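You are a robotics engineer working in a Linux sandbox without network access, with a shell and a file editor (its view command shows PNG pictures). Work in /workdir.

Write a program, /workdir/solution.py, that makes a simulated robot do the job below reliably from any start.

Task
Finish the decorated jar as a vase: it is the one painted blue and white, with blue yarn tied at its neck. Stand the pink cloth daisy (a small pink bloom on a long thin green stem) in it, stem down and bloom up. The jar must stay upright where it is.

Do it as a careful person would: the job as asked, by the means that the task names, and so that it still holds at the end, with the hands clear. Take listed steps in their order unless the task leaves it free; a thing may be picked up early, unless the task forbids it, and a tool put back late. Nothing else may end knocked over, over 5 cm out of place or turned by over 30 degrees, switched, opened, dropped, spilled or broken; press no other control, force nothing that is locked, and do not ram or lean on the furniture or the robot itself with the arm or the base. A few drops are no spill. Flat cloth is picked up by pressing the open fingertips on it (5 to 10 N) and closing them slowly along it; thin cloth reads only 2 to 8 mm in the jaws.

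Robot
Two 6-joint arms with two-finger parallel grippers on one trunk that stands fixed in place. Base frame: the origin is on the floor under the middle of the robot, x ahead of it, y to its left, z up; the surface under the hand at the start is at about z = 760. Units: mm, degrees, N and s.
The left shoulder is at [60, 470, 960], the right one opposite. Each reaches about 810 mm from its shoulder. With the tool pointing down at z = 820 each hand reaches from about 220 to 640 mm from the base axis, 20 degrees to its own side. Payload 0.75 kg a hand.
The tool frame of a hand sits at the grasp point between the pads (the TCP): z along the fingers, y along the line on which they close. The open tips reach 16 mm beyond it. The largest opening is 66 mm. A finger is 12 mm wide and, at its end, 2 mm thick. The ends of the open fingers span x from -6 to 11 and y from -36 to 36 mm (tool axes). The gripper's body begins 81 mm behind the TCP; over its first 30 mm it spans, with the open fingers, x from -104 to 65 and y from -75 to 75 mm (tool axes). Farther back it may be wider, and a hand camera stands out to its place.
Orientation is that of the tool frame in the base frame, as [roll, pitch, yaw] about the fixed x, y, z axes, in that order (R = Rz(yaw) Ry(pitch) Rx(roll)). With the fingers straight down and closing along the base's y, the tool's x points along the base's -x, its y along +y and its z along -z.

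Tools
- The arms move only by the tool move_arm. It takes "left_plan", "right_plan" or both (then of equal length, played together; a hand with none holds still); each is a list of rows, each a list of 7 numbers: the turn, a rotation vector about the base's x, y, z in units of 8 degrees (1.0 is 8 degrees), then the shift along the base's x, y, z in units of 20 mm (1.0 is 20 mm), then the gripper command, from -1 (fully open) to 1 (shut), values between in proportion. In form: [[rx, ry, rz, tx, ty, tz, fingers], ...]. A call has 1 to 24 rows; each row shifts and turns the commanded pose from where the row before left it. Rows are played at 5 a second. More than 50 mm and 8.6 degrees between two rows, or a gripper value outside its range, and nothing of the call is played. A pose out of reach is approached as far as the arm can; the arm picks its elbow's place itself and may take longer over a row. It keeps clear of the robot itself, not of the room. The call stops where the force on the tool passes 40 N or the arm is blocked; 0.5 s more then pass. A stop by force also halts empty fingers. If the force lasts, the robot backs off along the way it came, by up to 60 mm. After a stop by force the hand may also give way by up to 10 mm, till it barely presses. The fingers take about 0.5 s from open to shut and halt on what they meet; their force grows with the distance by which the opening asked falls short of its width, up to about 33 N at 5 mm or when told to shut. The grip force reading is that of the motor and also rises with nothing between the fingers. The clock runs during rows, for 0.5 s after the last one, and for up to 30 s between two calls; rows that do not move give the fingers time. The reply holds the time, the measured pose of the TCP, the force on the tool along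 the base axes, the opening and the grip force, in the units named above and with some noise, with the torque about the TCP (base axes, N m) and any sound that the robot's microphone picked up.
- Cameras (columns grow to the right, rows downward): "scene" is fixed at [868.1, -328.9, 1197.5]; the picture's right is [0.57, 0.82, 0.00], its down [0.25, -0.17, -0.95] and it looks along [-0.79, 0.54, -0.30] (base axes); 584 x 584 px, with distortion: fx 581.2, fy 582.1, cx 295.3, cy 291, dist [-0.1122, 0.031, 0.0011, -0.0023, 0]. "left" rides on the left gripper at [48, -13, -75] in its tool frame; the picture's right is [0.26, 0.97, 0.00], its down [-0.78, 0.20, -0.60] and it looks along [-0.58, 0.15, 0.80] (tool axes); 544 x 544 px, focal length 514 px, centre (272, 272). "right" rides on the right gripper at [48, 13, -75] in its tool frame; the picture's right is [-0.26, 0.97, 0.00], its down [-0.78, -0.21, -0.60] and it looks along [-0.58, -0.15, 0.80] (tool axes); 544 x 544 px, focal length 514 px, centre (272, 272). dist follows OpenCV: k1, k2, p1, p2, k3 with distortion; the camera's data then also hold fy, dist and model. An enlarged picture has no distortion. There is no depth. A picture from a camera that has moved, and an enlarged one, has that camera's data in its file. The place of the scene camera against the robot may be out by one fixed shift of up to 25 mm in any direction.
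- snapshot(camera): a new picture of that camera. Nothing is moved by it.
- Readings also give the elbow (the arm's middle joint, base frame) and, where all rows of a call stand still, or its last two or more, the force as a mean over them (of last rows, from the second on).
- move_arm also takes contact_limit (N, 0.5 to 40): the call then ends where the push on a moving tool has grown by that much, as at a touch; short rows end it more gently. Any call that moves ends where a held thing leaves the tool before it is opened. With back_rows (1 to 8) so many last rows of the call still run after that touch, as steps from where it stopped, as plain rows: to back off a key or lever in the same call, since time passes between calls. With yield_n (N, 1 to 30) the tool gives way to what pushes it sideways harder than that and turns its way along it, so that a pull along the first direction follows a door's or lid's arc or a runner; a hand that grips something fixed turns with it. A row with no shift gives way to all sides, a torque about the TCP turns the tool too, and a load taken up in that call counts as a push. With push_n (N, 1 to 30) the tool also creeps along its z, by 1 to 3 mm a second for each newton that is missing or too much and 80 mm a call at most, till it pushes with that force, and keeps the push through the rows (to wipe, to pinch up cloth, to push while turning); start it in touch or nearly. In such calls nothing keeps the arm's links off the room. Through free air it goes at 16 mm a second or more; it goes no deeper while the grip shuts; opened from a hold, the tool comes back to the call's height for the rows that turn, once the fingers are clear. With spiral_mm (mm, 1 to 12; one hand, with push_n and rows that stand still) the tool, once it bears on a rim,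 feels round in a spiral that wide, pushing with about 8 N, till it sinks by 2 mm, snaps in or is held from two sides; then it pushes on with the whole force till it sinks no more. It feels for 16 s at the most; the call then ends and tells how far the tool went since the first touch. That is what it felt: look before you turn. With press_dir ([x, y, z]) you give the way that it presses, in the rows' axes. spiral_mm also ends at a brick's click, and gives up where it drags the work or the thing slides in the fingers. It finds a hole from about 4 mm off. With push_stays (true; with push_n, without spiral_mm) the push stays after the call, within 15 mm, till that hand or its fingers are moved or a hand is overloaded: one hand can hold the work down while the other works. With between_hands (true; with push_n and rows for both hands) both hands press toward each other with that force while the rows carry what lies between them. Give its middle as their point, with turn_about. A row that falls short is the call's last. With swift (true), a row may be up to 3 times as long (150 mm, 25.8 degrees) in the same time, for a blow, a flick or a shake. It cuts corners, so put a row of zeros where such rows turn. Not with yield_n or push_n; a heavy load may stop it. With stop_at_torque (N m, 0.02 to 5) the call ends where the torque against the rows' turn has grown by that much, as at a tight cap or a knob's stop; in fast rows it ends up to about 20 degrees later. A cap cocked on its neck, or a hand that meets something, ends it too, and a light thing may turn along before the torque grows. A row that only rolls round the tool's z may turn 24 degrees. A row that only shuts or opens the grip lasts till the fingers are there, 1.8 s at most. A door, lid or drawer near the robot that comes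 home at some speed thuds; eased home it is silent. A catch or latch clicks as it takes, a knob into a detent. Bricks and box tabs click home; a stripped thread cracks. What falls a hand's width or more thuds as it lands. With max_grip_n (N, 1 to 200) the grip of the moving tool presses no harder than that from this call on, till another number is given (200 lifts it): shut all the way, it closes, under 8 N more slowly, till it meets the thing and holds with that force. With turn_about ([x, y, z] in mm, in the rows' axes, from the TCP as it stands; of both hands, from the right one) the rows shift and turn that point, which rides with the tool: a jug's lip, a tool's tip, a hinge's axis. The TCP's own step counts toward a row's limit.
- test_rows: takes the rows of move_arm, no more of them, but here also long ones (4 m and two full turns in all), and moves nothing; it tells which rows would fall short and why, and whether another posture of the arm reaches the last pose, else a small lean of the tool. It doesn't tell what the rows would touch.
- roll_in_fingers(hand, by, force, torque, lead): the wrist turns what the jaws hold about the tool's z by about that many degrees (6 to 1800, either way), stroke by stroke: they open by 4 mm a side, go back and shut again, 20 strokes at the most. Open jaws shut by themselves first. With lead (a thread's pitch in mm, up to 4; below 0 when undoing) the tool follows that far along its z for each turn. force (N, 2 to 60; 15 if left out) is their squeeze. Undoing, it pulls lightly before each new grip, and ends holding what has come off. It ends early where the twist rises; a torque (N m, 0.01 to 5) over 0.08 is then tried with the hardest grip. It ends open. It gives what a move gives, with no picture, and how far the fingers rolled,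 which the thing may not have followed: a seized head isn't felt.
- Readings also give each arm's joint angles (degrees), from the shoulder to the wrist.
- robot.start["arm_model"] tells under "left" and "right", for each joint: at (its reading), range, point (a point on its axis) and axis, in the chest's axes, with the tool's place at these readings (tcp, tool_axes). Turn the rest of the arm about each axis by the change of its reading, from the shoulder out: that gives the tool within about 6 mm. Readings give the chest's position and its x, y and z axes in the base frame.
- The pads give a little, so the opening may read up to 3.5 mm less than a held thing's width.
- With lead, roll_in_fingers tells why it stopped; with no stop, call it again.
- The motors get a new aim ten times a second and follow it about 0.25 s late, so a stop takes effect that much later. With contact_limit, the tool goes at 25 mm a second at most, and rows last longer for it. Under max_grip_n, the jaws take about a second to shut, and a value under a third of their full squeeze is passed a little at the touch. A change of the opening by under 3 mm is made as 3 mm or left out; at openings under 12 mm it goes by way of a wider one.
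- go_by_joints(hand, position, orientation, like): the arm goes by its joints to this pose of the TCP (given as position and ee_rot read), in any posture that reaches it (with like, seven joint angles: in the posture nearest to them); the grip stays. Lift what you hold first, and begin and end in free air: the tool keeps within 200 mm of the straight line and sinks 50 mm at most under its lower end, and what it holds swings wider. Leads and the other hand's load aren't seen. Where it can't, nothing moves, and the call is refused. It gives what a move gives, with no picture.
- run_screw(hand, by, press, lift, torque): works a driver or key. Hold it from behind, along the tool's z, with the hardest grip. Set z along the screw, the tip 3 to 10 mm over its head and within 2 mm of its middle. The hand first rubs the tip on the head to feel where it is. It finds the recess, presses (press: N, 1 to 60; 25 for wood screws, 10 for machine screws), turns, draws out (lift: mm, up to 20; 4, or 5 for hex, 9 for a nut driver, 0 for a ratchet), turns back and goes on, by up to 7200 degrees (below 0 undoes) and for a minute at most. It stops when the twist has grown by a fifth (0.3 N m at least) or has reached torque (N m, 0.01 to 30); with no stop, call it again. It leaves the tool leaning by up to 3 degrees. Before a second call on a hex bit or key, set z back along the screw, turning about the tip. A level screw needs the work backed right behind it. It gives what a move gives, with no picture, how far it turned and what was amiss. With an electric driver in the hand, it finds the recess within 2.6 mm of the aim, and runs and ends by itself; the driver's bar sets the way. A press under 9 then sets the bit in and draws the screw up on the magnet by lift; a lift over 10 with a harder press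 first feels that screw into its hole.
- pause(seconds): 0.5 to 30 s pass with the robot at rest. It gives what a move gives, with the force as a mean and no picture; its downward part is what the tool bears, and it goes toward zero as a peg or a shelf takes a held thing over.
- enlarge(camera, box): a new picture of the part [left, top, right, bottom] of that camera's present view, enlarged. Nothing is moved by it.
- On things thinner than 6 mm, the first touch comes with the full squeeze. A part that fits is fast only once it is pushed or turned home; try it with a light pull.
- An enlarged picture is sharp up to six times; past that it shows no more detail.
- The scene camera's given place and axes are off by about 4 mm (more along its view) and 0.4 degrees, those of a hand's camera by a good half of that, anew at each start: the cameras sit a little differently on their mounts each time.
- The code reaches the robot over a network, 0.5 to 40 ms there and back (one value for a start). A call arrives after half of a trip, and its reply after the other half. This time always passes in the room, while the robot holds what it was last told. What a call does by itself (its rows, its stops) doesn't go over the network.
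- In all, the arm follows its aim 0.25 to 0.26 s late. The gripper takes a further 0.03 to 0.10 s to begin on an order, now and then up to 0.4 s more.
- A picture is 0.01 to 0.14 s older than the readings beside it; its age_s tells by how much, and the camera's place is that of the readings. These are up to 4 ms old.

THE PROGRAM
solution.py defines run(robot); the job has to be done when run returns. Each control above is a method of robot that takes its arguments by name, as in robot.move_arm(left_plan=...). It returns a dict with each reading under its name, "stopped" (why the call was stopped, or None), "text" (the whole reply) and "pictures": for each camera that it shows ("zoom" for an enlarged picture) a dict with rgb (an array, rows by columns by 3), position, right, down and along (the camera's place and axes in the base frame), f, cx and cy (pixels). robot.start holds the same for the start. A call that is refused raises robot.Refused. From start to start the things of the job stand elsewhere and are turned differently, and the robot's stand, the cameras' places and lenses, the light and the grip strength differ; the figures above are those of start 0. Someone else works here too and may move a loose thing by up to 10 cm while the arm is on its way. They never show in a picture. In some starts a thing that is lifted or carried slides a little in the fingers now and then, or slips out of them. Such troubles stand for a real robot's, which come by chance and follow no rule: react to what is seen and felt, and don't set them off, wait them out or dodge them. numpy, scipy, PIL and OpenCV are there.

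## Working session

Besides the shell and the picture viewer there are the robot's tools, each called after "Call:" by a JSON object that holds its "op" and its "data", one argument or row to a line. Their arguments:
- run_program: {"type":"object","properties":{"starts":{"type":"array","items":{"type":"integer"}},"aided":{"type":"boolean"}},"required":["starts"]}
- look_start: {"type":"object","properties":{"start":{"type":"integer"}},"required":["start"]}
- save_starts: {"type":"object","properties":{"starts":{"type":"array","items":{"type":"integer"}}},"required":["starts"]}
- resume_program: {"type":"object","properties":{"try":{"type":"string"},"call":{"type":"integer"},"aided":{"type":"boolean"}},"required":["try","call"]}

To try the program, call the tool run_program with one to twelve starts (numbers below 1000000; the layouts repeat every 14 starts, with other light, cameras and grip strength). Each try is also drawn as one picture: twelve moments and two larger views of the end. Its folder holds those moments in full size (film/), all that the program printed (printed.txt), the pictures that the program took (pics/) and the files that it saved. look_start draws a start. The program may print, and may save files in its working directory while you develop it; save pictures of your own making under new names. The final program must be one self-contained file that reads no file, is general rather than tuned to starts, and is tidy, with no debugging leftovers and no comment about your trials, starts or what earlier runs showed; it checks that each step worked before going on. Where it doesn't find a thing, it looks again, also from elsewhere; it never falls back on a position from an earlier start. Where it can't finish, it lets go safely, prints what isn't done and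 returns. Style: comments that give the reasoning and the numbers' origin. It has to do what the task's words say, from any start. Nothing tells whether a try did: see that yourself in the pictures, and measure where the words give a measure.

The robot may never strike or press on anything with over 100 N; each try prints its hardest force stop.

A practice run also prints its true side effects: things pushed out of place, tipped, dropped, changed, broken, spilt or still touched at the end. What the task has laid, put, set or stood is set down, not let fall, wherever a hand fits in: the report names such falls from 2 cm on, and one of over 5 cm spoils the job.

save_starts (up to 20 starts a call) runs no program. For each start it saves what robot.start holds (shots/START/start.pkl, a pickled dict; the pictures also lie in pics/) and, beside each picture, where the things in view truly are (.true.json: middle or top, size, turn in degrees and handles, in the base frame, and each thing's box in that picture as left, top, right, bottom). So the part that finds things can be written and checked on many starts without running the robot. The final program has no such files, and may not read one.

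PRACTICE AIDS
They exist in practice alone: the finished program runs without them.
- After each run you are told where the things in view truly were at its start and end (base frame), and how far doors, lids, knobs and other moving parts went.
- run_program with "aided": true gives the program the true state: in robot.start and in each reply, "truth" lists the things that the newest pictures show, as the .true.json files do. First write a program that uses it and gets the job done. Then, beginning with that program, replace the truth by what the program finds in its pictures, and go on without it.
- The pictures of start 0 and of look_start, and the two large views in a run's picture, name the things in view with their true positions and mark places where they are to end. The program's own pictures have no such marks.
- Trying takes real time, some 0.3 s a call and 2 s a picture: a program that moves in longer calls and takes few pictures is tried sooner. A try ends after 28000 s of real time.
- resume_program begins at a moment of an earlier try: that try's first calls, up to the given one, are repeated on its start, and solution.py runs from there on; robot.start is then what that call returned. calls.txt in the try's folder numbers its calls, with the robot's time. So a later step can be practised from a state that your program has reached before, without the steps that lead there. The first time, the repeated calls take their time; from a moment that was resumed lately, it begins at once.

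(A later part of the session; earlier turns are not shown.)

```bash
def grasp_pose(daisy, side, tilt, roll):
    across = np.cross(UP, flat(daisy.axis))
    y, z = -side * across, turn(across, tilt) @ -UP
    rotation = turn(daisy.axis, roll) @ np.column_stack([np.cross(y, z), y, z])
    return daisy.at(GRIP_FROM_TOP) - rotation @ PINCH, rotation


def grasps(arm, daisy, jar):
    """Yields (cost, style, joints high over the stem, hold) for each way in which the arm can take the daisy."""
    for style in itertools.product((-1, 1), (0, 10, 20, -10, -20), (0, 10, -10)):
        position, rotation = grasp_pose(daisy, *style)
        joints = arm.solve_all([(position, rotation), (position + (HOVER + 15) * UP, rotation)])
        gap = -1 if joints is None else room(*arm.balls(joints), jar).min()
        if gap > 4:
            cost = 40 * (style[0] > 0) + abs(style[1]) + 2 * abs(style[2])
            cost += 4 * max(22 - gap, 0) + 2 * max(15 - arm.margin(joints), 0) + max(45 - joints[:, 2].min(), 0)
            yield cost, style, joints[1], daisy.held_by(position, rotation)


def upright_pose(hold, heading, jar, tip_height, lean=0.0):
    """Tool pose with the stem through the middle of the mouth and its tip this high over the table."""
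    rotation = align(hold.axis, UP)
    rotation = turn(UP, angle_about(UP, rotation[:, 2], level(heading))) @ rotation
    rotation = turn(level(heading + 90), lean) @ rotation
    tip = Rod(jar + JAR_HEIGHT * UP, rotation @ hold.axis).at_height(TABLE_Z + tip_height)
    return tip - rotation @ hold.tip, rotation


def watched(jar):
    """Points of the held daisy that the cameras should see."""
    return jar + np.outer(JAR_HEIGHT + np.array([10, 70, 130]), UP)


def insertions(arm, hold, jar, eye):
    """Yields (cost, heading, joints from over the mouth to the end of the retreat)."""
    for heading in range(0, 360, 10):
        position, rotation = upright_pose(hold, heading, jar, JAR_FLOOR, LEAN)
        joints = arm.solve_all([upright_pose(hold, heading, jar, JAR_HEIGHT + 60), upright_pose(hold, heading, jar, 60),
                                (position, rotation), (position - RETREAT * level(heading), rotation)])
        if joints is not None and room(*arm.balls(joints), jar).min() > 6:
            hidden = max(15 - sight(eye, watched(jar), arm.balls(joints[0])), 0)
            yield 3 * max(22 - arm.margin(joints), 0) + hidden + max(45 - joints[:, 2].min(), 0), heading, joints


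def plan_carry(arm, start, hold, jar, eye):
    """The best insertion that can be reached from these joint angles: (cost, heading, joints, path), or None."""
    options = [(cost + 0.1 * np.abs(joints[0] - start).max(), heading, joints)
               for cost, heading, joints in insertions(arm, hold, jar, eye)]
    for cost, heading, joints in sorted(options, key=lambda o: o[0])[:5]:
        path = route(arm, start, joints[0], jar, hold=hold)
        if path is not None:
            return cost, heading, joints, path
    return None


def plan_pick(arms, daisy, jar, eye):
    """The best grasp, (cost, arm, style, joints high over it, carry); carry is None if that arm cannot reach the jar."""
    best = None
    options = [(cost, arm, style, high, hold) for arm in arms for cost, style, high, hold in grasps(arm, daisy, jar)]
    for cost, arm, style, high, hold in sorted(options, key=lambda o: o[0]):
        if best is not None and cost >= best[0]:
            break
        carry = plan_carry(arm, high, hold, jar, eye)
        cost += carry[0] if carry else 500
        if best is None or cost < best[0]:
            best = cost, arm, style, high, carry
    return best


def viewpoints(arm, target, slopes):
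    """Yields (cost, eye, joints) with the hand's camera aimed at the target and its picture level."""
    for heading, far, slope in itertools.product(range(0, 360, 15), (420, 520, 680, 850, 1050), slopes):
        along = -np.cos(np.radians(slope)) * level(heading) - np.sin(np.radians(slope)) * UP
        right = level(heading - 90)
        rotation = np.column_stack([right, np.cross(along, right), along]) @ arm.mount[1].T
        eye = target - far * along
        joints = arm.solve(eye - rotation @ arm.mount[0], rotation)
        if joints is not None:
            yield far / 10 + abs(slope - slopes[0]) + 0.05 * np.abs(joints - arm.joints).max(), eye, joints


# ---------------------------------------------------------------- cameras

def camera_pose(picture):
    axes = np.column_stack([picture["right"], picture["down"], picture["along"]])
    return np.array(picture["position"], float), Rotation.from_matrix(axes).as_matrix()


class Station:
    """One placing of a camera, with the error of its given pose: a turn (degrees) about a pivot, and a shift (mm)."""

    def __init__(self, name, pivot):
        self.name, self.pivot = name, np.array(pivot, float)
        self.error = np.zeros(6)
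        self.matches = 0

    def correct(self, position, rotation, error=None):
        """The true pose of something that is read at this one."""
        error = self.error if error is None else error
        fix = cv2.Rodrigues(np.radians(error[:3]))[0]
        return self.pivot + fix @ (position - self.pivot) + error[3:], fix @ rotation

    def reading_for(self, position, rotation):
        """What the tool has to read to be truly at this pose; its error travels with it."""
        return position - self.error[3:], cv2.Rodrigues(np.radians(self.error[:3]))[0].T @ rotation


class View:
    def __init__(self, picture, station):
        self.station, self.given = station, camera_pose(picture)
        self.focal = np.array([picture["f"], picture.get("fy", picture["f"])])
        self.centre = np.array([picture["cx"], picture["cy"]]) - 0.5
        self.dist = np.array(picture.get("dist", np.zeros(5)), float)
        self.size = np.array(picture["rgb"].shape[1::-1])
        self.log = np.log(picture["rgb"].astype(np.float32) + 8)
        red, green, blue = cv2.GaussianBlur(self.log, (0, 0), 0.8).transpose(2, 0, 1)
        self.pink = ramp(red - green, 0.15, 0.35) * ramp(blue - green + 0.15 * (red - green), -0.05, 0.08)
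        self.teal = ramp(green - red, 0.3, 0.5) * ramp(blue - green, -0.12, 0.02)
        self.white = ramp(blue - green, -0.12, -0.02) * (1 - self.teal) * ramp(green - np.median(green), -0.9, -0.5)
        self.cloth = ramp(2 * green - red - blue, 0.05, 0.25) * ramp(green - blue, 0.0, 0.1)
        self.tint = np.dstack([green - red, 0.4 * (green - blue), 0.35 * green])

    @property
    def pose(self):
        return self.station.correct(*self.given)

    @property
    def eye(self):
        return self.pose[0]

    def project(self, points):
        eye, axes = self.pose
        local = (points - eye) @ axes
        spots = np.clip(local[..., :2] / np.maximum(local[..., 2:], 1e-3), -3, 3)
        if self.dist.any():
            k1, k2, p1, p2, k3 = self.dist
            x, y = spots[..., 0], spots[..., 1]
            r2 = x * x + y * y
            gain = 1 + r2 * (k1 + r2 * (k2 + r2 * k3))
            spots = np.stack([x * gain + 2 * p1 * x * y + p2 * (r2 + 2 * x * x),
                              y * gain + p1 * (r2 + 2 * y * y) + 2 * p2 * x * y], -1)
        return spots * self.focal + self.centre

    def rays(self, pixels):
        spots = ((pixels - self.centre) / self.focal).reshape(-1, 1, 2)
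        spots = cv2.undistortPoints(spots, np.eye(3), self.dist).reshape(-1, 2)
        return unit(np.c_[spots, np.ones(len(spots))] @ self.pose[1].T)

    def at_height(self, pixels, z):
        rays = self.rays(pixels)
        return self.eye + rays * (z - self.eye[2]) / np.minimum(rays[:, 2:], -0.02)

    def scale(self, points):
        """Pixels per millimetre at these points."""
        eye, axes = self.pose
        return self.focal[0] / np.maximum((points - eye) @ axes[:, 2], 1.0)

    def inside(self, pixels):
        return ((pixels >= 0) & (pixels <= self.size - 1)).all(-1)

    def shows(self, points):
        return self.inside(self.project(points))

    def read(self, image, points):
        """A colour map's values at points of the room; 0 outside the picture."""
        pixels = self.project(points)
        return sample(image, pixels) * self.inside(pixels)


def sample(image, pixels):
    grid = pixels.reshape(-1, pixels.shape[-2], 2).astype(np.float32)
    values = cv2.remap(image, grid, None, cv2.INTER_LINEAR, borderMode=cv2.BORDER_REPLICATE)
    return values.reshape(pixels.shape[:-1] + image.shape[2:])


def table_to_camera(position, rotation):
    """Homography from table points (x, y, 1) to directions in the camera."""
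    return rotation.T @ np.column_stack([[1, 0, 0], [0, 1, 0], TABLE_Z * UP - position])


class Patch:
    """The cloth's print in one picture, as features of its plan view at 1 mm a pixel."""

    def __init__(self, view):
        self.station, self.given = view.station, view.given
        self.drawn_by = table_to_camera(*view.pose)
        self.points, self.looks = np.zeros((0, 2)), None
        grid = np.stack(np.meshgrid(*[np.linspace(0, n - 1, 16) for n in view.size]), -1).reshape(-1, 2)
        ground = view.at_height(grid, TABLE_Z)
        ground = ground[distance(ground, view.eye) < 3.8 * (view.eye[2] - TABLE_Z), :2]
        if len(ground) < 8:
            return
        middle = np.median(ground, 0)
        low, high = np.maximum(ground.min(0), middle - 450), np.minimum(ground.max(0), middle + 450)
        x, y = np.meshgrid(np.arange(low[0], high[0] + 20), np.arange(low[1], high[1] + 20))
        pixels = view.project(np.stack([x, y, np.full_like(x, TABLE_Z)], -1))
        blur = np.clip(0.3 * view.scale(np.r_[middle, TABLE_Z]), 0.3, 3)
        grey = sample(cv2.GaussianBlur(view.log[..., :2].mean(-1), (0, 0), blur), pixels)
        grey = np.clip(128 + 130 * (grey - cv2.GaussianBlur(grey, (0, 0), 12)), 0, 255).astype(np.uint8)
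        cloth = view.inside(pixels) & (cv2.GaussianBlur(sample(view.cloth, pixels), (0, 0), 5) > 0.3)
        sift = cv2.SIFT_create(contrastThreshold=0.02)
        found = sift.detect(grey, cv2.erode(cloth.astype(np.uint8), np.ones((9, 9))))
        found = sorted({k.pt: k for k in found if k.size < 16}.values(), key=lambda k: -k.response)[:1200]
        if len(found) >= 12:
            found, self.looks = sift.compute(grey, [cv2.KeyPoint(*k.pt, k.size, 0, k.response, k.octave) for k in found])
            self.points = np.array([k.pt for k in found]) + low

    def to_table(self, error=None):
        """Homography from the plan view as it was drawn to the table."""
        return np.linalg.solve(table_to_camera(*self.station.correct(*self.given, error)), self.drawn_by)

    def placed(self):
        return cv2.perspectiveTransform(self.points[None], self.to_table())[0]

    def match(self, other):
        """Pairs of plan points that show the same spot of the cloth in both patches, or None."""
        near = (distance(self.placed()[:, None], other.placed()) < 130).astype(np.uint8)
        pairs = [m for m in cv2.BFMatcher().knnMatch(self.looks, other.looks, 2, mask=near) if len(m) == 2]
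        pairs = np.array([(first.queryIdx, first.trainIdx) for first, second in pairs if first.distance < 0.8 * second.distance])
        if len(pairs) < 14:
            return None
        mine, theirs = self.points[pairs[:, 0]], other.points[pairs[:, 1]]
        good = np.flatnonzero(cv2.findHomography(mine, theirs, cv2.RANSAC, 1.5)[1])
        if len(set(pairs[good, 1])) < 14:
            return None
        good = good[::len(good) // 60 + 1]
        return mine[good], theirs[good]


class Survey:
    def __init__(self):
        self.stations, self.patches, self.links = [], [], []

    def add(self, view):
        new = Patch(view)
        if not len(new.points):
            return
        if view.station not in self.stations:
            self.stations.append(view.station)
        shared = [(view.shows(np.c_[p.placed(), np.full(len(p.points), TABLE_Z)]).sum(), p)
                  for p in self.patches if p.station is not view.station]
        links = []
        for _, old in sorted(shared, key=lambda s: -s[0])[:8]:
            pairs = new.match(old) if len(links) < 5 else None
            if pairs is not None:
                links.append((new, old, *pairs))
        if links and not self.adjust(self.links + links):
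            return
        for _, old, points, _ in links:
            new.station.matches += len(points)
            old.station.matches += len(points)
        self.patches.append(new)
        self.links += links

    def adjust(self, links):
        hands = [s for s in self.stations if s.name != "scene"]
        free = [s for s in self.stations if s not in hands[:-8]]
        links = [k for k in links if k[0].station in free or k[1].station in free]
        patches = {p for k in links for p in k[:2]}
        spread = np.array([np.repeat([0.3, 12] if s.name == "scene" else [3, 4], 3) for s in free])

        def misfit(errors):
            error_of = dict(zip(free, errors.reshape(-1, 6)))
            maps = {p: p.to_table(error_of.get(p.station)) for p in patches}
            gaps = [cv2.perspectiveTransform(b[None], np.linalg.solve(maps[p], maps[q]))[0] - a for p, q, a, b in links]
            return np.r_[np.concatenate(gaps).ravel() / 0.8, errors / spread.ravel()]

        fit = least_squares(misfit, np.concatenate([s.error for s in free]), xtol=1e-4, ftol=1e-5, max_nfev=25)
        errors = fit.x.reshape(-1, 6)
        if np.abs(errors / spread).max() > 4.5 or np.percentile(np.abs(fit.fun), 98) > 3:
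            say("   survey refuses", np.abs(errors / spread).max(), np.percentile(np.abs(fit.fun), 98))
            return False
        for station, error in zip(free, errors):
            station.error = error
        return True


# ---------------------------------------------------------------- finding things

def blobs(view, image, height, least, most):
    """Places at this height of the patches in a colour map whose area (mm2) lies in the range."""
    _, _, stats, centres = cv2.connectedComponentsWithStats(cv2.dilate((image > 0.5).astype(np.uint8), np.ones((3, 3))))
    if len(centres) < 2:
        return []
    places, pixels = view.at_height(centres[1:], height), stats[1:, cv2.CC_STAT_AREA]
    areas = pixels / view.scale(places) ** 2
    return list(places[(areas > least) & (areas < most) & (pixels > 12)])


def jar_fit(view, places):
    """How well a jar at each place agrees with the picture (up to 1), and its shares of teal and white."""
    towards = flat(view.eye - places.mean(0))
    front = turn(UP, np.arange(-80, 81, 16)) @ towards
    sides = np.outer([-47, -43, 43, 47], np.cross(UP, towards))

    def mean_at(image, ring, heights):
        return view.read(image, places[:, None] + (ring[:, None] + np.outer(heights, UP)).reshape(-1, 3)).mean(1)

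    teal = mean_at(view.teal, 37 * front, np.arange(3, 50, 6.5))
    white = mean_at(view.white, 36 * front, np.arange(64, 106, 8))
    spill = mean_at(view.teal, sides, [12, 24, 36, 48]) + mean_at(view.teal, 46 * front, [0])
    return 0.6 * teal + 0.4 * white - 0.3 * spill, teal, white


def find_jar(views, in_reach):
    """The middle of the jar's foot, or None."""
    best, jar, tried = 0, None, []
    for view in views:
        for place in blobs(view, view.teal, TABLE_Z + 28, 400, 9000):
            place = np.r_[place[:2], TABLE_Z] + 28 * flat(place - view.eye)
            if not in_reach(place) or any(distance(place, p) < 25 for p in tried):
                continue
            for reach in (40, 10):
                steps = np.linspace(-reach, reach, 17)
                places = place + np.stack(np.meshgrid(steps, steps, 0), -1).reshape(-1, 3)
                fits = np.array([jar_fit(v, places) for v in views])
                total = fits[:, 0].sum(0)
                weights = np.maximum(total - 0.97 * total.max(), 0) + 1e-9
                place = weights @ places / weights.sum()
            tried.append(place)
            score, teal, white = fits[:, :, total.argmax()].T
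            score = np.max(score * (teal > 0.55) * (white > 0.3))
            if score > max(best, 0.5):
                best, jar = score, place
    return jar


def stem_evidence(view, points, axes):
    """For lines sampled at points (n, m, 3): how much each sample looks like a piece of stem, up to 1."""
    middle = view.project(points)
    step = view.project(points + STEM_RADIUS * unit(np.cross(axes[:, None], points - view.eye))) - middle
    left, inner_a, inner_b, right = (sample(view.tint, middle + k * step) for k in (-1.7, -0.45, 0.45, 1.7))
    inner = (inner_a + inner_b) / 2
    contrast = np.sqrt(np.maximum(((inner - left) * (inner - right)).sum(-1), 0))
    greener = np.minimum(inner_a[..., 0], inner_b[..., 0]) - np.maximum(left[..., 0], right[..., 0])
    change = distance(inner[:, 1:], inner[:, :-1])
    change = np.minimum(np.c_[change[:, :1], change], np.c_[change, change[:, -1:]])
    green = ramp(inner[..., 0], 0.05, 0.22) * ramp(inner[..., 1], 0.0, 0.08)
    evidence = (contrast + np.clip(greener, -0.1, 0.1) - 1.5 * change - 0.04) / 0.15
    return np.clip(evidence, -0.3, 1) * green * view.inside(middle)


def trace(view, guess, pivot, spin, swing, slide, span):
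    """The best line near the guess, turned about the spin axis and slid sideways.

    Returns the length of stem seen, the Rod, and the samples' places along it with their evidence.
    """
    marks = np.linspace(*span, 36)
    centre, axis = guess.at(pivot), guess.axis
    pitch = np.degrees(STEM_RADIUS / np.abs(marks - pivot).max())
    for turns, slides in ((np.arange(-swing, swing, pitch), np.arange(-slide, slide + 0.1, 1.5)),
                          (np.linspace(-1.5, 1.5, 13) * pitch, np.linspace(-2, 2, 11))):
        axes = np.repeat(turn(spin, turns) @ axis, len(slides), 0)
        centres = centre + unit(np.cross(spin, axes)) * np.tile(slides, len(turns))[:, None]
        evidence = stem_evidence(view, centres[:, None] + (pivot - marks)[:, None] * axes[:, None], axes)
        best = evidence.sum(1).argmax()
        centre, axis = centres[best], axes[best]
    rod = Rod(centre - (DAISY_LENGTH - pivot) * axis, axis)
    return evidence[best].mean() * (span[1] - span[0]), rod, marks, evidence[best]


def slide_to_bloom(views, rod, reach):
    """Moves the rod along itself till its top is in the bloom. Returns the best view's fit (up to 1) and the Rod."""
    shifts = np.arange(-reach, reach + 0.1, 0.5)
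    spokes = turn(rod.axis, np.arange(0, 360, 15)) @ unit(np.cross(rod.axis, views[0].eye - rod.tip))

    def ring(view, radius, depth):
        return view.read(view.pink, rod.at(depth - shifts)[:, None] + radius * spokes).mean(1)

    fits = np.array([ring(v, 10, 6) + ring(v, 15, 3.5) - ring(v, 27, 1) - ring(v, 27, 7) for v in views]) / 2
    total = fits.sum(0)
    weights = np.maximum(total - 0.85 * total.max(), 0) + 1e-9
    return fits[:, total.argmax()].max(), Rod(rod.tip + weights @ shifts / weights.sum() * rod.axis, rod.axis)


def lying_daisy(view, bloom):
    """Tries every heading from a pink spot. Returns the length of stem seen and the Rod; 0 if it is no daisy."""
    seen, rod, _, _ = trace(view, Rod.lying(bloom, level(0.0)), 0, UP, 180, 10, (20, DAISY_LENGTH - 8))
    fit, rod = slide_to_bloom([view], rod, 20)
    say("   daisy?", view.station.name, bloom, round(seen), round(fit, 2))
    return seen * (fit > 0.2), rod


def trace_in_air(views, guess, pivot, swing, slide, span):
    """The stem's line in each view that shows it near the guess."""
    traces = [(view, *trace(view, guess, pivot, unit(np.cross(guess.axis, np.cross(guess.at(pivot) - view.eye, guess.axis))),
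                            swing, slide, span)) for view in views]
    say("   traces", [(t[0].station.name, round(t[1])) for t in traces], "of", span[1] - span[0])
    return [t for t in traces if t[1] > max(0.22 * (span[1] - span[0]), 14)]


def fuse(guess, traces):
    """The rod that lies in the planes of sight of all traces; what they leave open stays as guessed."""
    rows, sums = [np.eye(6) / 25], [guess.ends().ravel() / 25]
    for view, _, rod, marks, evidence in traces:
        normal = unit(np.cross(rod.axis, rod.tip - view.eye))
        share, weight = marks / DAISY_LENGTH, np.maximum(evidence, 0) / 3
        rows.append(weight[:, None] * np.c_[np.outer(1 - share, normal), np.outer(share, normal)])
        sums.append(weight * (normal @ view.eye))
    top, tip = np.linalg.lstsq(np.vstack(rows), np.concatenate(sums), rcond=None)[0].reshape(2, 3)
    axis = unit(top - tip)
    return Rod((top + tip - DAISY_LENGTH * axis) / 2, axis)


def spread_of(traces):
    """The widest angle between the planes of sight, 0 to 90 degrees."""
    normals = [np.cross(rod.axis, rod.tip - view.eye) for view, _, rod, _, _ in traces]
    return max([90 - abs(90 - angle_between(a, b)) for a, b in itertools.combinations(normals, 2)], default=0)


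# ---------------------------------------------------------------- the job

class Job:
    def __init__(self, robot):
        self.robot = robot
        self.arms = [Arm(robot, name) for name in ("left", "right")]
        self.survey = Survey()
        picture = robot.start["pictures"]["scene"]
        self.scene = View(picture, Station("scene", picture["position"]))
        self.survey.add(self.scene)
        self.overviews = [self.scene]
        self.jar = self.daisy = None
        self.hand, self.hold, self.pinched = self.arms[0], None, None
        self.way_out = []

    @property
    def free(self):
        return self.arms[self.hand is self.arms[0]]

    def in_reach(self, place):
        return min(distance(place[:2], arm.shoulder[:2]) for arm in self.arms) < 830

    # ------------------------------------------------------------ looking

    def take(self, name, box=None):
        arm = next((a for a in self.arms if a.name == name), None)
        if arm and not arm.station:
            arm.station = Station(name, arm.position)
        station = arm.station if arm else self.scene.station
        if box is None:
            view = View(self.robot.snapshot(camera=name)["pictures"][name], station)
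        else:
            view = View(self.robot.enlarge(camera=name, box=box)["pictures"]["zoom"], station)
        if station.matches < (60 if arm else 250) and not (arm and arm.grip == SHUT):
            self.survey.add(view)
        return view

    def enlarge(self, view, points, margin=45):
        pixels = view.project(points)
        if not view.inside(np.r_[pixels, [pixels.mean(0)]]).any():
            return view
        pad = margin * view.scale(points.mean(0))
        low, high = np.maximum(pixels.min(0) - pad, 0), np.minimum(pixels.max(0) + pad, view.size)
        half = max((high - low).max(), view.size[0] / 6) / 2
        if half > view.size[0] / 2.5:
            return view
        middle = np.clip((low + high) / 2, half, view.size - half)
        return self.take(view.station.name, [int(v) for v in np.r_[middle - half, middle + half]])

    def look(self, arms, points=None):
        """New pictures of the scene camera and these hands, enlarged round the points. Keeps track of the jar."""
        reply = self.robot.pause(seconds=0.5)
        for arm in self.arms:
            arm.read(reply)
        wide = [self.take(name) for name in ["scene"] + [arm.name for arm in arms]]
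        close = wide if points is None else [self.enlarge(view, points) for view in wide]
        views = list(dict.fromkeys(wide + close))
        jar = find_jar([v for v in views if v.station.matches] or views, self.in_reach)
        self.jar_seen = jar is not None
        if self.jar_seen:
            self.jar = jar
        say("look", [(v.station.name, v.station.matches, v.station.error) for v in wide], "jar", jar)
        return close

    def spot_daisy(self, views):
        best, daisy = 40, None
        for view in views:
            for bloom in blobs(view, view.pink, TABLE_Z + BLOOM_RADIUS, 90, 2600):
                if self.in_reach(bloom):
                    close = self.enlarge(view, bloom + DAISY_LENGTH * level(np.arange(0, 360, 30.0)), 10)
                    spots = blobs(close, close.pink, TABLE_Z + BLOOM_RADIUS, 60, 2600)
                    seen, rod = lying_daisy(close, min(spots, key=lambda s: distance(s, bloom), default=bloom))
                    if seen > best:
                        best, daisy = seen, rod
        return daisy

    def on_cloth(self, points):
        return np.max([view.read(cv2.blur(view.cloth, (9, 9)), points) for view in self.overviews], 0) > 0.6

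    def search_places(self):
        """Where to look next: the last known places, then the rest of the cloth within reach, nearest first."""
        grid = np.stack(np.meshgrid(np.arange(-800, 801, 50.0), np.arange(-1300, 1301, 50.0), TABLE_Z), -1).reshape(-1, 3)
        grid = grid[self.on_cloth(grid) & [self.in_reach(p) for p in grid]]
        known = [p for p in (self.daisy and self.daisy.at(60), self.jar) if p is not None]
        first = known[0] if known else self.hand.position
        places = []
        for place in known + sorted(grid, key=lambda p: distance(p, first)):
            if all(distance(place, p) > 170 for p in places):
                places.append(place)
        return places[:10]

    def aim(self, arm, target, slopes, points=None, eyes=(), busy=None):
        """Moves a hand to where its camera sees the points, from another side than the eyes do and clear of the busy poses."""
        other = self.arms[arm is self.arms[0]]
        points = target if points is None else points
        blocker = other.balls(None if busy is None else busy[0])
        keep_out = other.balls(None if busy is None else np.vstack([other.joints, busy]))
        options = []
        for cost, eye, joints in viewpoints(arm, target, slopes):
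            balls = arm.balls(joints)
            if room(*balls, self.jar, keep_out).min() > 40 and balls[0][0, 12:, 2].min() > TABLE_Z + 230:
                cost += 3 * max(15 - sight(eye, points, blocker), 0) + 2 * max(15 - sight(self.scene.eye, points, balls), 0)
                cost += sum(60 * (flat(e - target) @ flat(eye - target)) ** 4 for e in eyes)
                options.append((cost, joints))
        for cost, joints in sorted(options, key=lambda o: o[0])[:8]:
            path = route(arm, arm.joints, joints, self.tall_jar(), other.balls(hold=self.hold))
            if path is not None:
                say("aim", arm.name, round(cost), joints)
                arm.follow(path)
                return True
        return False

    def tall_jar(self):
        return self.jar

    def locate(self):
        """Finds the jar and the daisy. True if the daisy stands in the jar."""
        places, eyes = None, []
        while True:
            views = self.look(self.arms)
            self.overviews += [v for v in views if v.station.matches]
            daisy = self.spot_daisy(views)
            if daisy is not None:
                self.daisy = daisy
                if self.jar is not None:
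                    return False
            elif self.jar is not None and self.stands():
                return True
            if places is None:
                places = self.search_places()
            while places:
                place = places.pop(0)
                arms = sorted(self.arms, key=lambda a: distance(a.shoulder, place) + 400 * (a.grip == SHUT))
                if any(self.aim(arm, place, (60, 45, 30)) for arm in arms):
                    break
            else:
                raise Trouble("the jar was not found" if self.jar is None else "the daisy was not found")

    def stands(self):
        """Whether the daisy stands in the jar: two views must put its stem through the mouth and its tip on the floor."""
        guess = Rod(self.jar + JAR_FLOOR * UP, UP)
        rim = DAISY_LENGTH - (JAR_HEIGHT - JAR_FLOOR)
        points = self.jar + np.outer([JAR_HEIGHT - 30, DAISY_LENGTH], UP)
        traces, eyes = [], []
        for _ in range(3):
            views = [v for v in self.look([self.free], np.r_[points + 50 * level(45.0), points - 50 * level(45.0)]) if v.station.matches]
            views = [v for v in views if all(distance(v.eye, e) > 20 for e in eyes)]
            eyes += [v.eye for v in views]
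            traces += trace_in_air(views, guess, rim, 38, MOUTH_RADIUS + 6, (20, rim))
            if not traces:
                return False
            if spread_of(traces) > 15:
                fit, rod = slide_to_bloom([t[0] for t in traces], fuse(guess, traces), 35)
                off = distance(rod.at_height(TABLE_Z + JAR_HEIGHT)[:2], self.jar[:2])
                say("stands?", round(fit, 2), "off", round(off), "tip", rod.tip - self.jar, "lean", angle_between(rod.axis, UP))
                return fit > 0.15 and off < MOUTH_RADIUS + 6 and rod.tip[2] < TABLE_Z + 35
            if not self.aim(self.free, points.mean(0), (30, 20), points, [t[0].eye for t in traces]):
                break
        return False

    # ------------------------------------------------------------ picking up

    def go(self, arm, joints):
        other = self.arms[arm is self.arms[0]]
        for _ in range(2):
            path = route(arm, arm.joints, joints, self.jar, other.balls(), self.hold)
            if path is not None and room(*arm.balls(joints), None, other.balls()).min() > 10:
                return arm.follow(path)
            self.park(other)
        raise Trouble("there is no clear way for the arm")

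    def park(self, arm):
        """Takes a hand out of the way: fingers down, high up, ahead of its own shoulder."""
        joints = arm.solve(arm.shoulder + [300, 0, 140], turn(level(90.0), 180))
        path = route(arm, arm.joints, joints, self.jar, self.arms[arm is self.arms[0]].balls())
        if path is not None:
            arm.follow(path)

    def watch_jar(self, joints, eyes):
        return self.aim(self.free, self.jar + 210 * UP, (28, 18), watched(self.jar), eyes, joints)

    def follow_daisy(self, arms):
        """Looks again from close by. True if the daisy still lies where it was, and then knows its place better."""
        views = self.look(arms, self.daisy.ends())
        views = [v for v in views if v.station.matches] or views
        traces = [(trace(v, self.daisy, GRIP_FROM_TOP, UP, 8, 15, (20, DAISY_LENGTH - 8)), v) for v in views]
        say("   lying", [(v.station.name, round(t[0])) for t, v in traces])
        (seen, rod, _, _), _ = max(traces, key=lambda t: t[0][0])
        fit, slid = slide_to_bloom(views, rod, 20)
        say("   bloom", round(fit, 2), "moved", slid.at(GRIP_FROM_TOP) - self.daisy.at(GRIP_FROM_TOP))
        if seen < 20 or fit < 0.2:
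            return False
        self.daisy = Rod.lying(slid.at(0), flat(slid.axis))
        return True

    def pick_up(self):
        plan = plan_pick(self.arms, self.daisy, self.jar, self.scene.eye)
        if plan is None:
            raise Trouble("no hand can take the daisy where it lies")
        cost, self.hand, style, high, carry = plan
        hand = self.hand
        say("plan", round(cost), hand.name, style, high, carry and carry[1:3])
        for arm in self.arms:
            if arm.grip == SHUT:
                arm.fingers(OPEN)
        if carry is None or not self.watch_jar(np.vstack([carry[2], carry[3][::3]]), [self.scene.eye]):
            self.park(self.free)
        self.watching = self.jar
        hand.grip = AJAR
        self.go(hand, high)
        for height, arms in ((HOVER, self.arms), (14, [hand]), (0, [hand])):
            if not self.follow_daisy(arms):
                raise Trouble("the daisy is no longer where it was seen")
            position, rotation = grasp_pose(self.daisy, *style)
            low = hand.solve(position, rotation)
            if low is not None and room(*hand.balls(low), self.jar).min() < 0:
                raise Trouble("the jar is in the hand's way")
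            position, rotation = hand.station.reading_for(position, rotation)
            self.way_out = [(position + (HOVER + 15) * UP, rotation)]
            hand.settle(position + height * UP, rotation, 10, 1.5)
        say("down", hand.position - position)
        self.pinched = self.daisy.held_by(*grasp_pose(self.daisy, *style))
        hand.fingers(SHUT, max_grip_n=SQUEEZE)
        self.hold = self.pinched
        say("gap", hand.gap)
        self.back_out()
        self.check_hold()

    def back_out(self):
        while self.way_out:
            self.hand.straight(*self.way_out.pop(0), step=12)

    def check_hold(self):
        """The hand's own camera sees the piece of the daisy next to the fingers."""
        hand = self.hand
        view = View(self.robot.snapshot(camera=hand.name)["pictures"][hand.name], Station(hand.name, hand.position))
        rod = self.pinched.placed(hand.position, hand.rotation)
        seen = trace(view, rod, GRIP_FROM_TOP, unit(rod.at(GRIP_FROM_TOP) - view.eye), 25, 6, (GRIP_FROM_TOP + 12, GRIP_FROM_TOP + 36))[0]
        say("hold: gap", hand.gap, "seen", round(seen, 1), "pink", view.pink.mean().round(3))
        if hand.gap < 0.8 and seen < 6 and view.pink.mean() < 0.03:
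            self.hold = None
            raise Trouble("the daisy is not in the fingers")

    # ------------------------------------------------------------ standing it in the jar

    def measure(self, thorough):
        """Finds the held daisy with the cameras that stand by, and brings self.hold up to date. Returns the Rod."""
        hand = self.hand
        guess = self.hold.placed(hand.position, hand.rotation)
        points = np.r_[guess.ends(), [self.jar + 90 * UP]]
        rim = np.clip((guess.at(0)[2] - TABLE_Z - JAR_HEIGHT), GRIP_FROM_TOP + 45, DAISY_LENGTH - 8) if not thorough else DAISY_LENGTH - 8
        seen, traces = [], []
        for last in (False, False, True):
            views = [v for v in self.look([self.free], points) if v.station.matches and all(distance(v.eye, s.eye) > 20 for s in seen)]
            seen += views
            traces += trace_in_air(views, guess, GRIP_FROM_TOP, 35 if thorough else 15, 18 if thorough else 9, (GRIP_FROM_TOP + 15, rim))
            if not thorough or (spread_of(traces) > 18 and self.jar_seen):
                break
            self.check_hold()
            if last or not self.watch_jar(hand.joints[None], [t[0].eye for t in traces] + [v.eye for v in views[1:]]):
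                raise Trouble("the held stem was not seen from two sides")
        rod = fuse(guess, traces)
        fit, slid = slide_to_bloom(seen, rod, 40 if thorough else 20)
        rod = slid if fit > 0.15 else rod
        say("   held: spread", round(spread_of(traces)), "bloom", round(fit, 2), "tip", rod.tip - self.jar, "moved", rod.ends() - guess.ends(), "tilt", round(angle_between(rod.axis, UP), 1), "gap", hand.gap)
        self.hold = rod.held_by(hand.position, hand.rotation)
        return rod

    def bring_over_jar(self):
        """Carries the daisy till its stem hangs plumb over the mouth. Returns the hand's heading, or None if out of reach."""
        hand, heading = self.hand, None
        self.look([self.free])
        for _ in range(8):
            usable = [h for _, h, _ in insertions(hand, self.hold, self.jar, self.scene.eye)]
            pose = upright_pose(self.hold, heading or 0, self.jar, JAR_HEIGHT + 25)
            if heading not in usable or distance(pose[0], hand.position) > 70:
                carry = plan_carry(hand, hand.joints, self.hold, self.jar, self.scene.eye)
                if carry is None:
                    return None
                _, heading, joints, path = carry
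                busy = np.vstack([joints, path[::3]])
                if distance(self.watching, self.jar) > 40 or room(*self.free.balls(), None, hand.balls(busy)).min() < 20:
                    self.watch_jar(busy, [self.scene.eye])
                    self.watching = self.jar
                self.go(hand, joints[0])
            else:
                hand.settle(*pose, step=12)
            self.check_hold()
            rod = self.measure(thorough=True)
            if distance(rod.tip, self.jar + (JAR_HEIGHT + 25) * UP) < 6 and angle_between(rod.axis, UP) < 4:
                return heading
        raise Trouble("the stem does not come to rest over the mouth")

    def stand_in_jar(self, heading):
        hand, jar = self.hand, self.jar
        self.way_out = [upright_pose(self.hold, heading, jar, JAR_HEIGHT + 40)]
        for height, lean in ((JAR_HEIGHT - 25, 0), (55, 0), (JAR_FLOOR + 14, LEAN)):
            hand.settle(*upright_pose(self.hold, heading, self.jar, height, lean), step=10, within=3)
            self.check_hold()
            rod = self.measure(thorough=False)
            if distance(self.jar, jar) > 12 or distance(rod.at_height(TABLE_Z + JAR_HEIGHT)[:2], self.jar[:2]) > MOUTH_RADIUS - 6:
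                raise Trouble("the stem is not in the middle of the mouth")
        hand.settle(*upright_pose(self.hold, heading, self.jar, JAR_FLOOR + 2, LEAN), step=5)
        say("release at", self.hold.placed(hand.position, hand.rotation).tip - self.jar)
        self.hold = None
        back = hand.position - RETREAT * level(heading)
        self.way_out = [(back, hand.rotation), (back + 110 * UP, hand.rotation)]
        hand.fingers(OPEN)
        self.back_out()

    def lay_down(self, for_other_hand):
        """Lays the daisy on a bare piece of cloth, if asked where the other hand can take it to the jar."""
        hand = self.hand
        steps = np.arange(-300, 301, 50.0)
        tops = self.jar + np.stack(np.meshgrid(steps, steps, 0), -1).reshape(-1, 3)
        between = (self.jar + 2 * np.mean([arm.shoulder for arm in self.arms], 0) + hand.position) / 4
        options = []
        for top, heading in itertools.product(tops, np.arange(0, 360, 30.0)):
            spot = Rod.lying(top, level(heading))
            line = spot.at(np.linspace(-30, DAISY_LENGTH + 10, 8)) * [1, 1, 0] + TABLE_Z * UP
            rotation = align(self.hold.axis, spot.axis)
            rotation = turn(spot.axis, angle_about(spot.axis, rotation[:, 2], -UP)) @ rotation
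            position = spot.tip + 3 * UP - rotation @ self.hold.tip
            if distance(line, self.jar).min() > 110:
                joints = hand.solve_all([(position + (HOVER + 15) * UP, rotation), (position, rotation)])
                area = np.concatenate([line + k * level(heading + 90) for k in (-35, 0, 35)])
                if joints is not None and room(*hand.balls(joints), self.jar).min() > 12 and self.on_cloth(area).all():
                    far = distance(top, self.free.shoulder) if for_other_hand else distance(top, hand.position)
                    options.append((far + 3 * np.abs(joints[0] - hand.joints).max() / 10, spot, position, rotation, joints[0]))
        for _, spot, position, rotation, high in sorted(options, key=lambda o: o[0])[:25]:
            plan = for_other_hand and plan_pick([self.free], spot, self.jar, self.scene.eye)
            if (not for_other_hand or (plan and plan[4])) and route(hand, hand.joints, high, self.jar, hold=self.hold) is not None:
                self.go(hand, high)
                self.way_out = [(position + (HOVER + 15) * UP, rotation)]
                hand.settle(position + 15 * UP, rotation, 10)
                hand.settle(position, rotation, 5)
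                self.hold, self.daisy = None, spot
                hand.fingers(AJAR)
                return self.back_out()
        raise Trouble("there is no place to lay the daisy down")

    def work(self):
        """One go at whatever is left of the job. True when the daisy is seen standing in the jar."""
        self.back_out()
        if self.hold is not None:
            self.check_hold()
        elif self.locate():
            return True
        else:
            self.pick_up()
        heading = self.bring_over_jar()
        if heading is None:
            self.lay_down(for_other_hand=True)
            return False
        self.stand_in_jar(heading)
        return self.stands()


def say(*words):
    print(*words)


def run(robot):
    job = Job(robot)
    for _ in range(8):
        try:
            if job.work():
                print("The daisy stands in the jar.")
                return
        except (Trouble, robot.Refused) as trouble:
            print("Looking again:", trouble)
    print("Not done: the daisy does not stand in the jar.")
EOF
cat > dev/tail.py <<'EOF'


# ======== dev only ========
import pickle, io, time, traceback
np.set_printoptions(precision=1, suppress=True, linewidth=250)
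_lines = []
class Log:
    def __init__(s, robot): s.r=robot; s.start=robot.start; s.Refused=robot.Refused; s.log=[('start',{},robot.start,'start')]; s.tag=''; s.clock=0
    def __getattr__(s, name):
        def f(**kw):
            out=getattr(s.r,name)(**kw)
            tag=[fr.name for fr in traceback.extract_stack() if fr.name in ('locate','pick_up','bring_over_jar','stand_in_jar','stands','lay_down','check_hold')]
            s.log.append((name,kw,out,tag[-1] if tag else '')); s.clock=out.get('clock',s.clock)
            if out.get('stopped'): say('STOPPED',out['stopped'])
            if 'sound' in out.get('text',''): say('SOUND',[l for l in out['text'].split('\n') if 'sound' in l])
            return out
        return f
_robot=None
def say(*words):
    b=io.StringIO(); print(f'[{len(_robot.log)-1} {_robot.clock:.0f}s]' if _robot else '',*words,file=b); _lines.append(b.getvalue().replace('\n',' ').replace('array','').replace('np.float32','').replace('np.float64',''))
_run=run
def run(robot):
    global _robot
    _robot=Log(robot); t=time.process_time()
    try: _run(_robot)
    finally:
        pickle.dump(_robot.log,open('log.pkl','wb')); open('say.txt','w').write('\n'.join(_lines)+'\n'); print('cpu',round(time.process_time()-t))
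EOF
cat dev/main.py dev/tail.py > solution.py; python3 -c "import solution"; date
```

```text
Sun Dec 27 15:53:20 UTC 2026
```

Call:
{"op": "run_program", "data": {
  "starts": [0,9]
}}

```text
start 0: the program ran to its end; ended at 69 s after 83 calls; force stops 0; side effects: none; picture: runs/004_start0/film.png
truly, at the start (base frame, mm): cloth daisy middle [455.0, 115.0, 781.0], turned 91.0 degrees; leaf-patterned jar middle [405.0, -64.0, 827.0], turned -32.0 degrees; banding wheel head middle [630.0, 320.0, 814.0], turned to -0.0 degrees (shut 0.0, open 360.0); square glass jar middle [565.0, 495.0, 822.0], turned -90.0 degrees; banding wheel middle [630.0, 320.0, 781.0], turned -90.0 degrees
truly, at the end (base frame, mm): cloth daisy middle [405.0, -64.0, 868.0], turned 15.0 degrees; leaf-patterned jar middle [405.0, -64.0, 827.0], turned -32.0 degrees
truly, parts that move: banding wheel head turns from 0 (shut) to 360 (open) degrees: -0 at the start, -0 to -0 on the way, -0 at the end
The daisy stands in the jar.
cpu 6

start 9: the program ran to its end; ended at 80 s after 103 calls; force stops 0; side effects: none; picture: runs/004_start9/film.png
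truly, at the start (base frame, mm): cloth daisy middle [333.0, 88.0, 781.0], turned -72.0 degrees; leaf-patterned jar middle [460.0, -29.0, 827.0], turned -79.0 degrees; length of yarn middle [328.0, 66.0, 764.0]
truly, at the end (base frame, mm): cloth daisy middle [455.0, -29.0, 869.0], turned -89.0 degrees; leaf-patterned jar middle [460.0, -29.0, 827.0], turned -79.0 degrees; length of yarn middle [327.0, 66.0, 763.0]; banding wheel head middle [630.0, 320.0, 814.0], turned to -0.0 degrees (shut 0.0, open 360.0); banding wheel middle [630.0, 320.0, 781.0], turned -90.0 degrees; blue paint pot lid middle [805.0, 245.0, 818.0], turned -80.0 degrees
truly, parts that move: banding wheel head turns from 0 (shut) to 360 (open) degrees: -0 at the start, -0 to -0 on the way, -0 at the end
The daisy stands in the jar.
cpu 9
```

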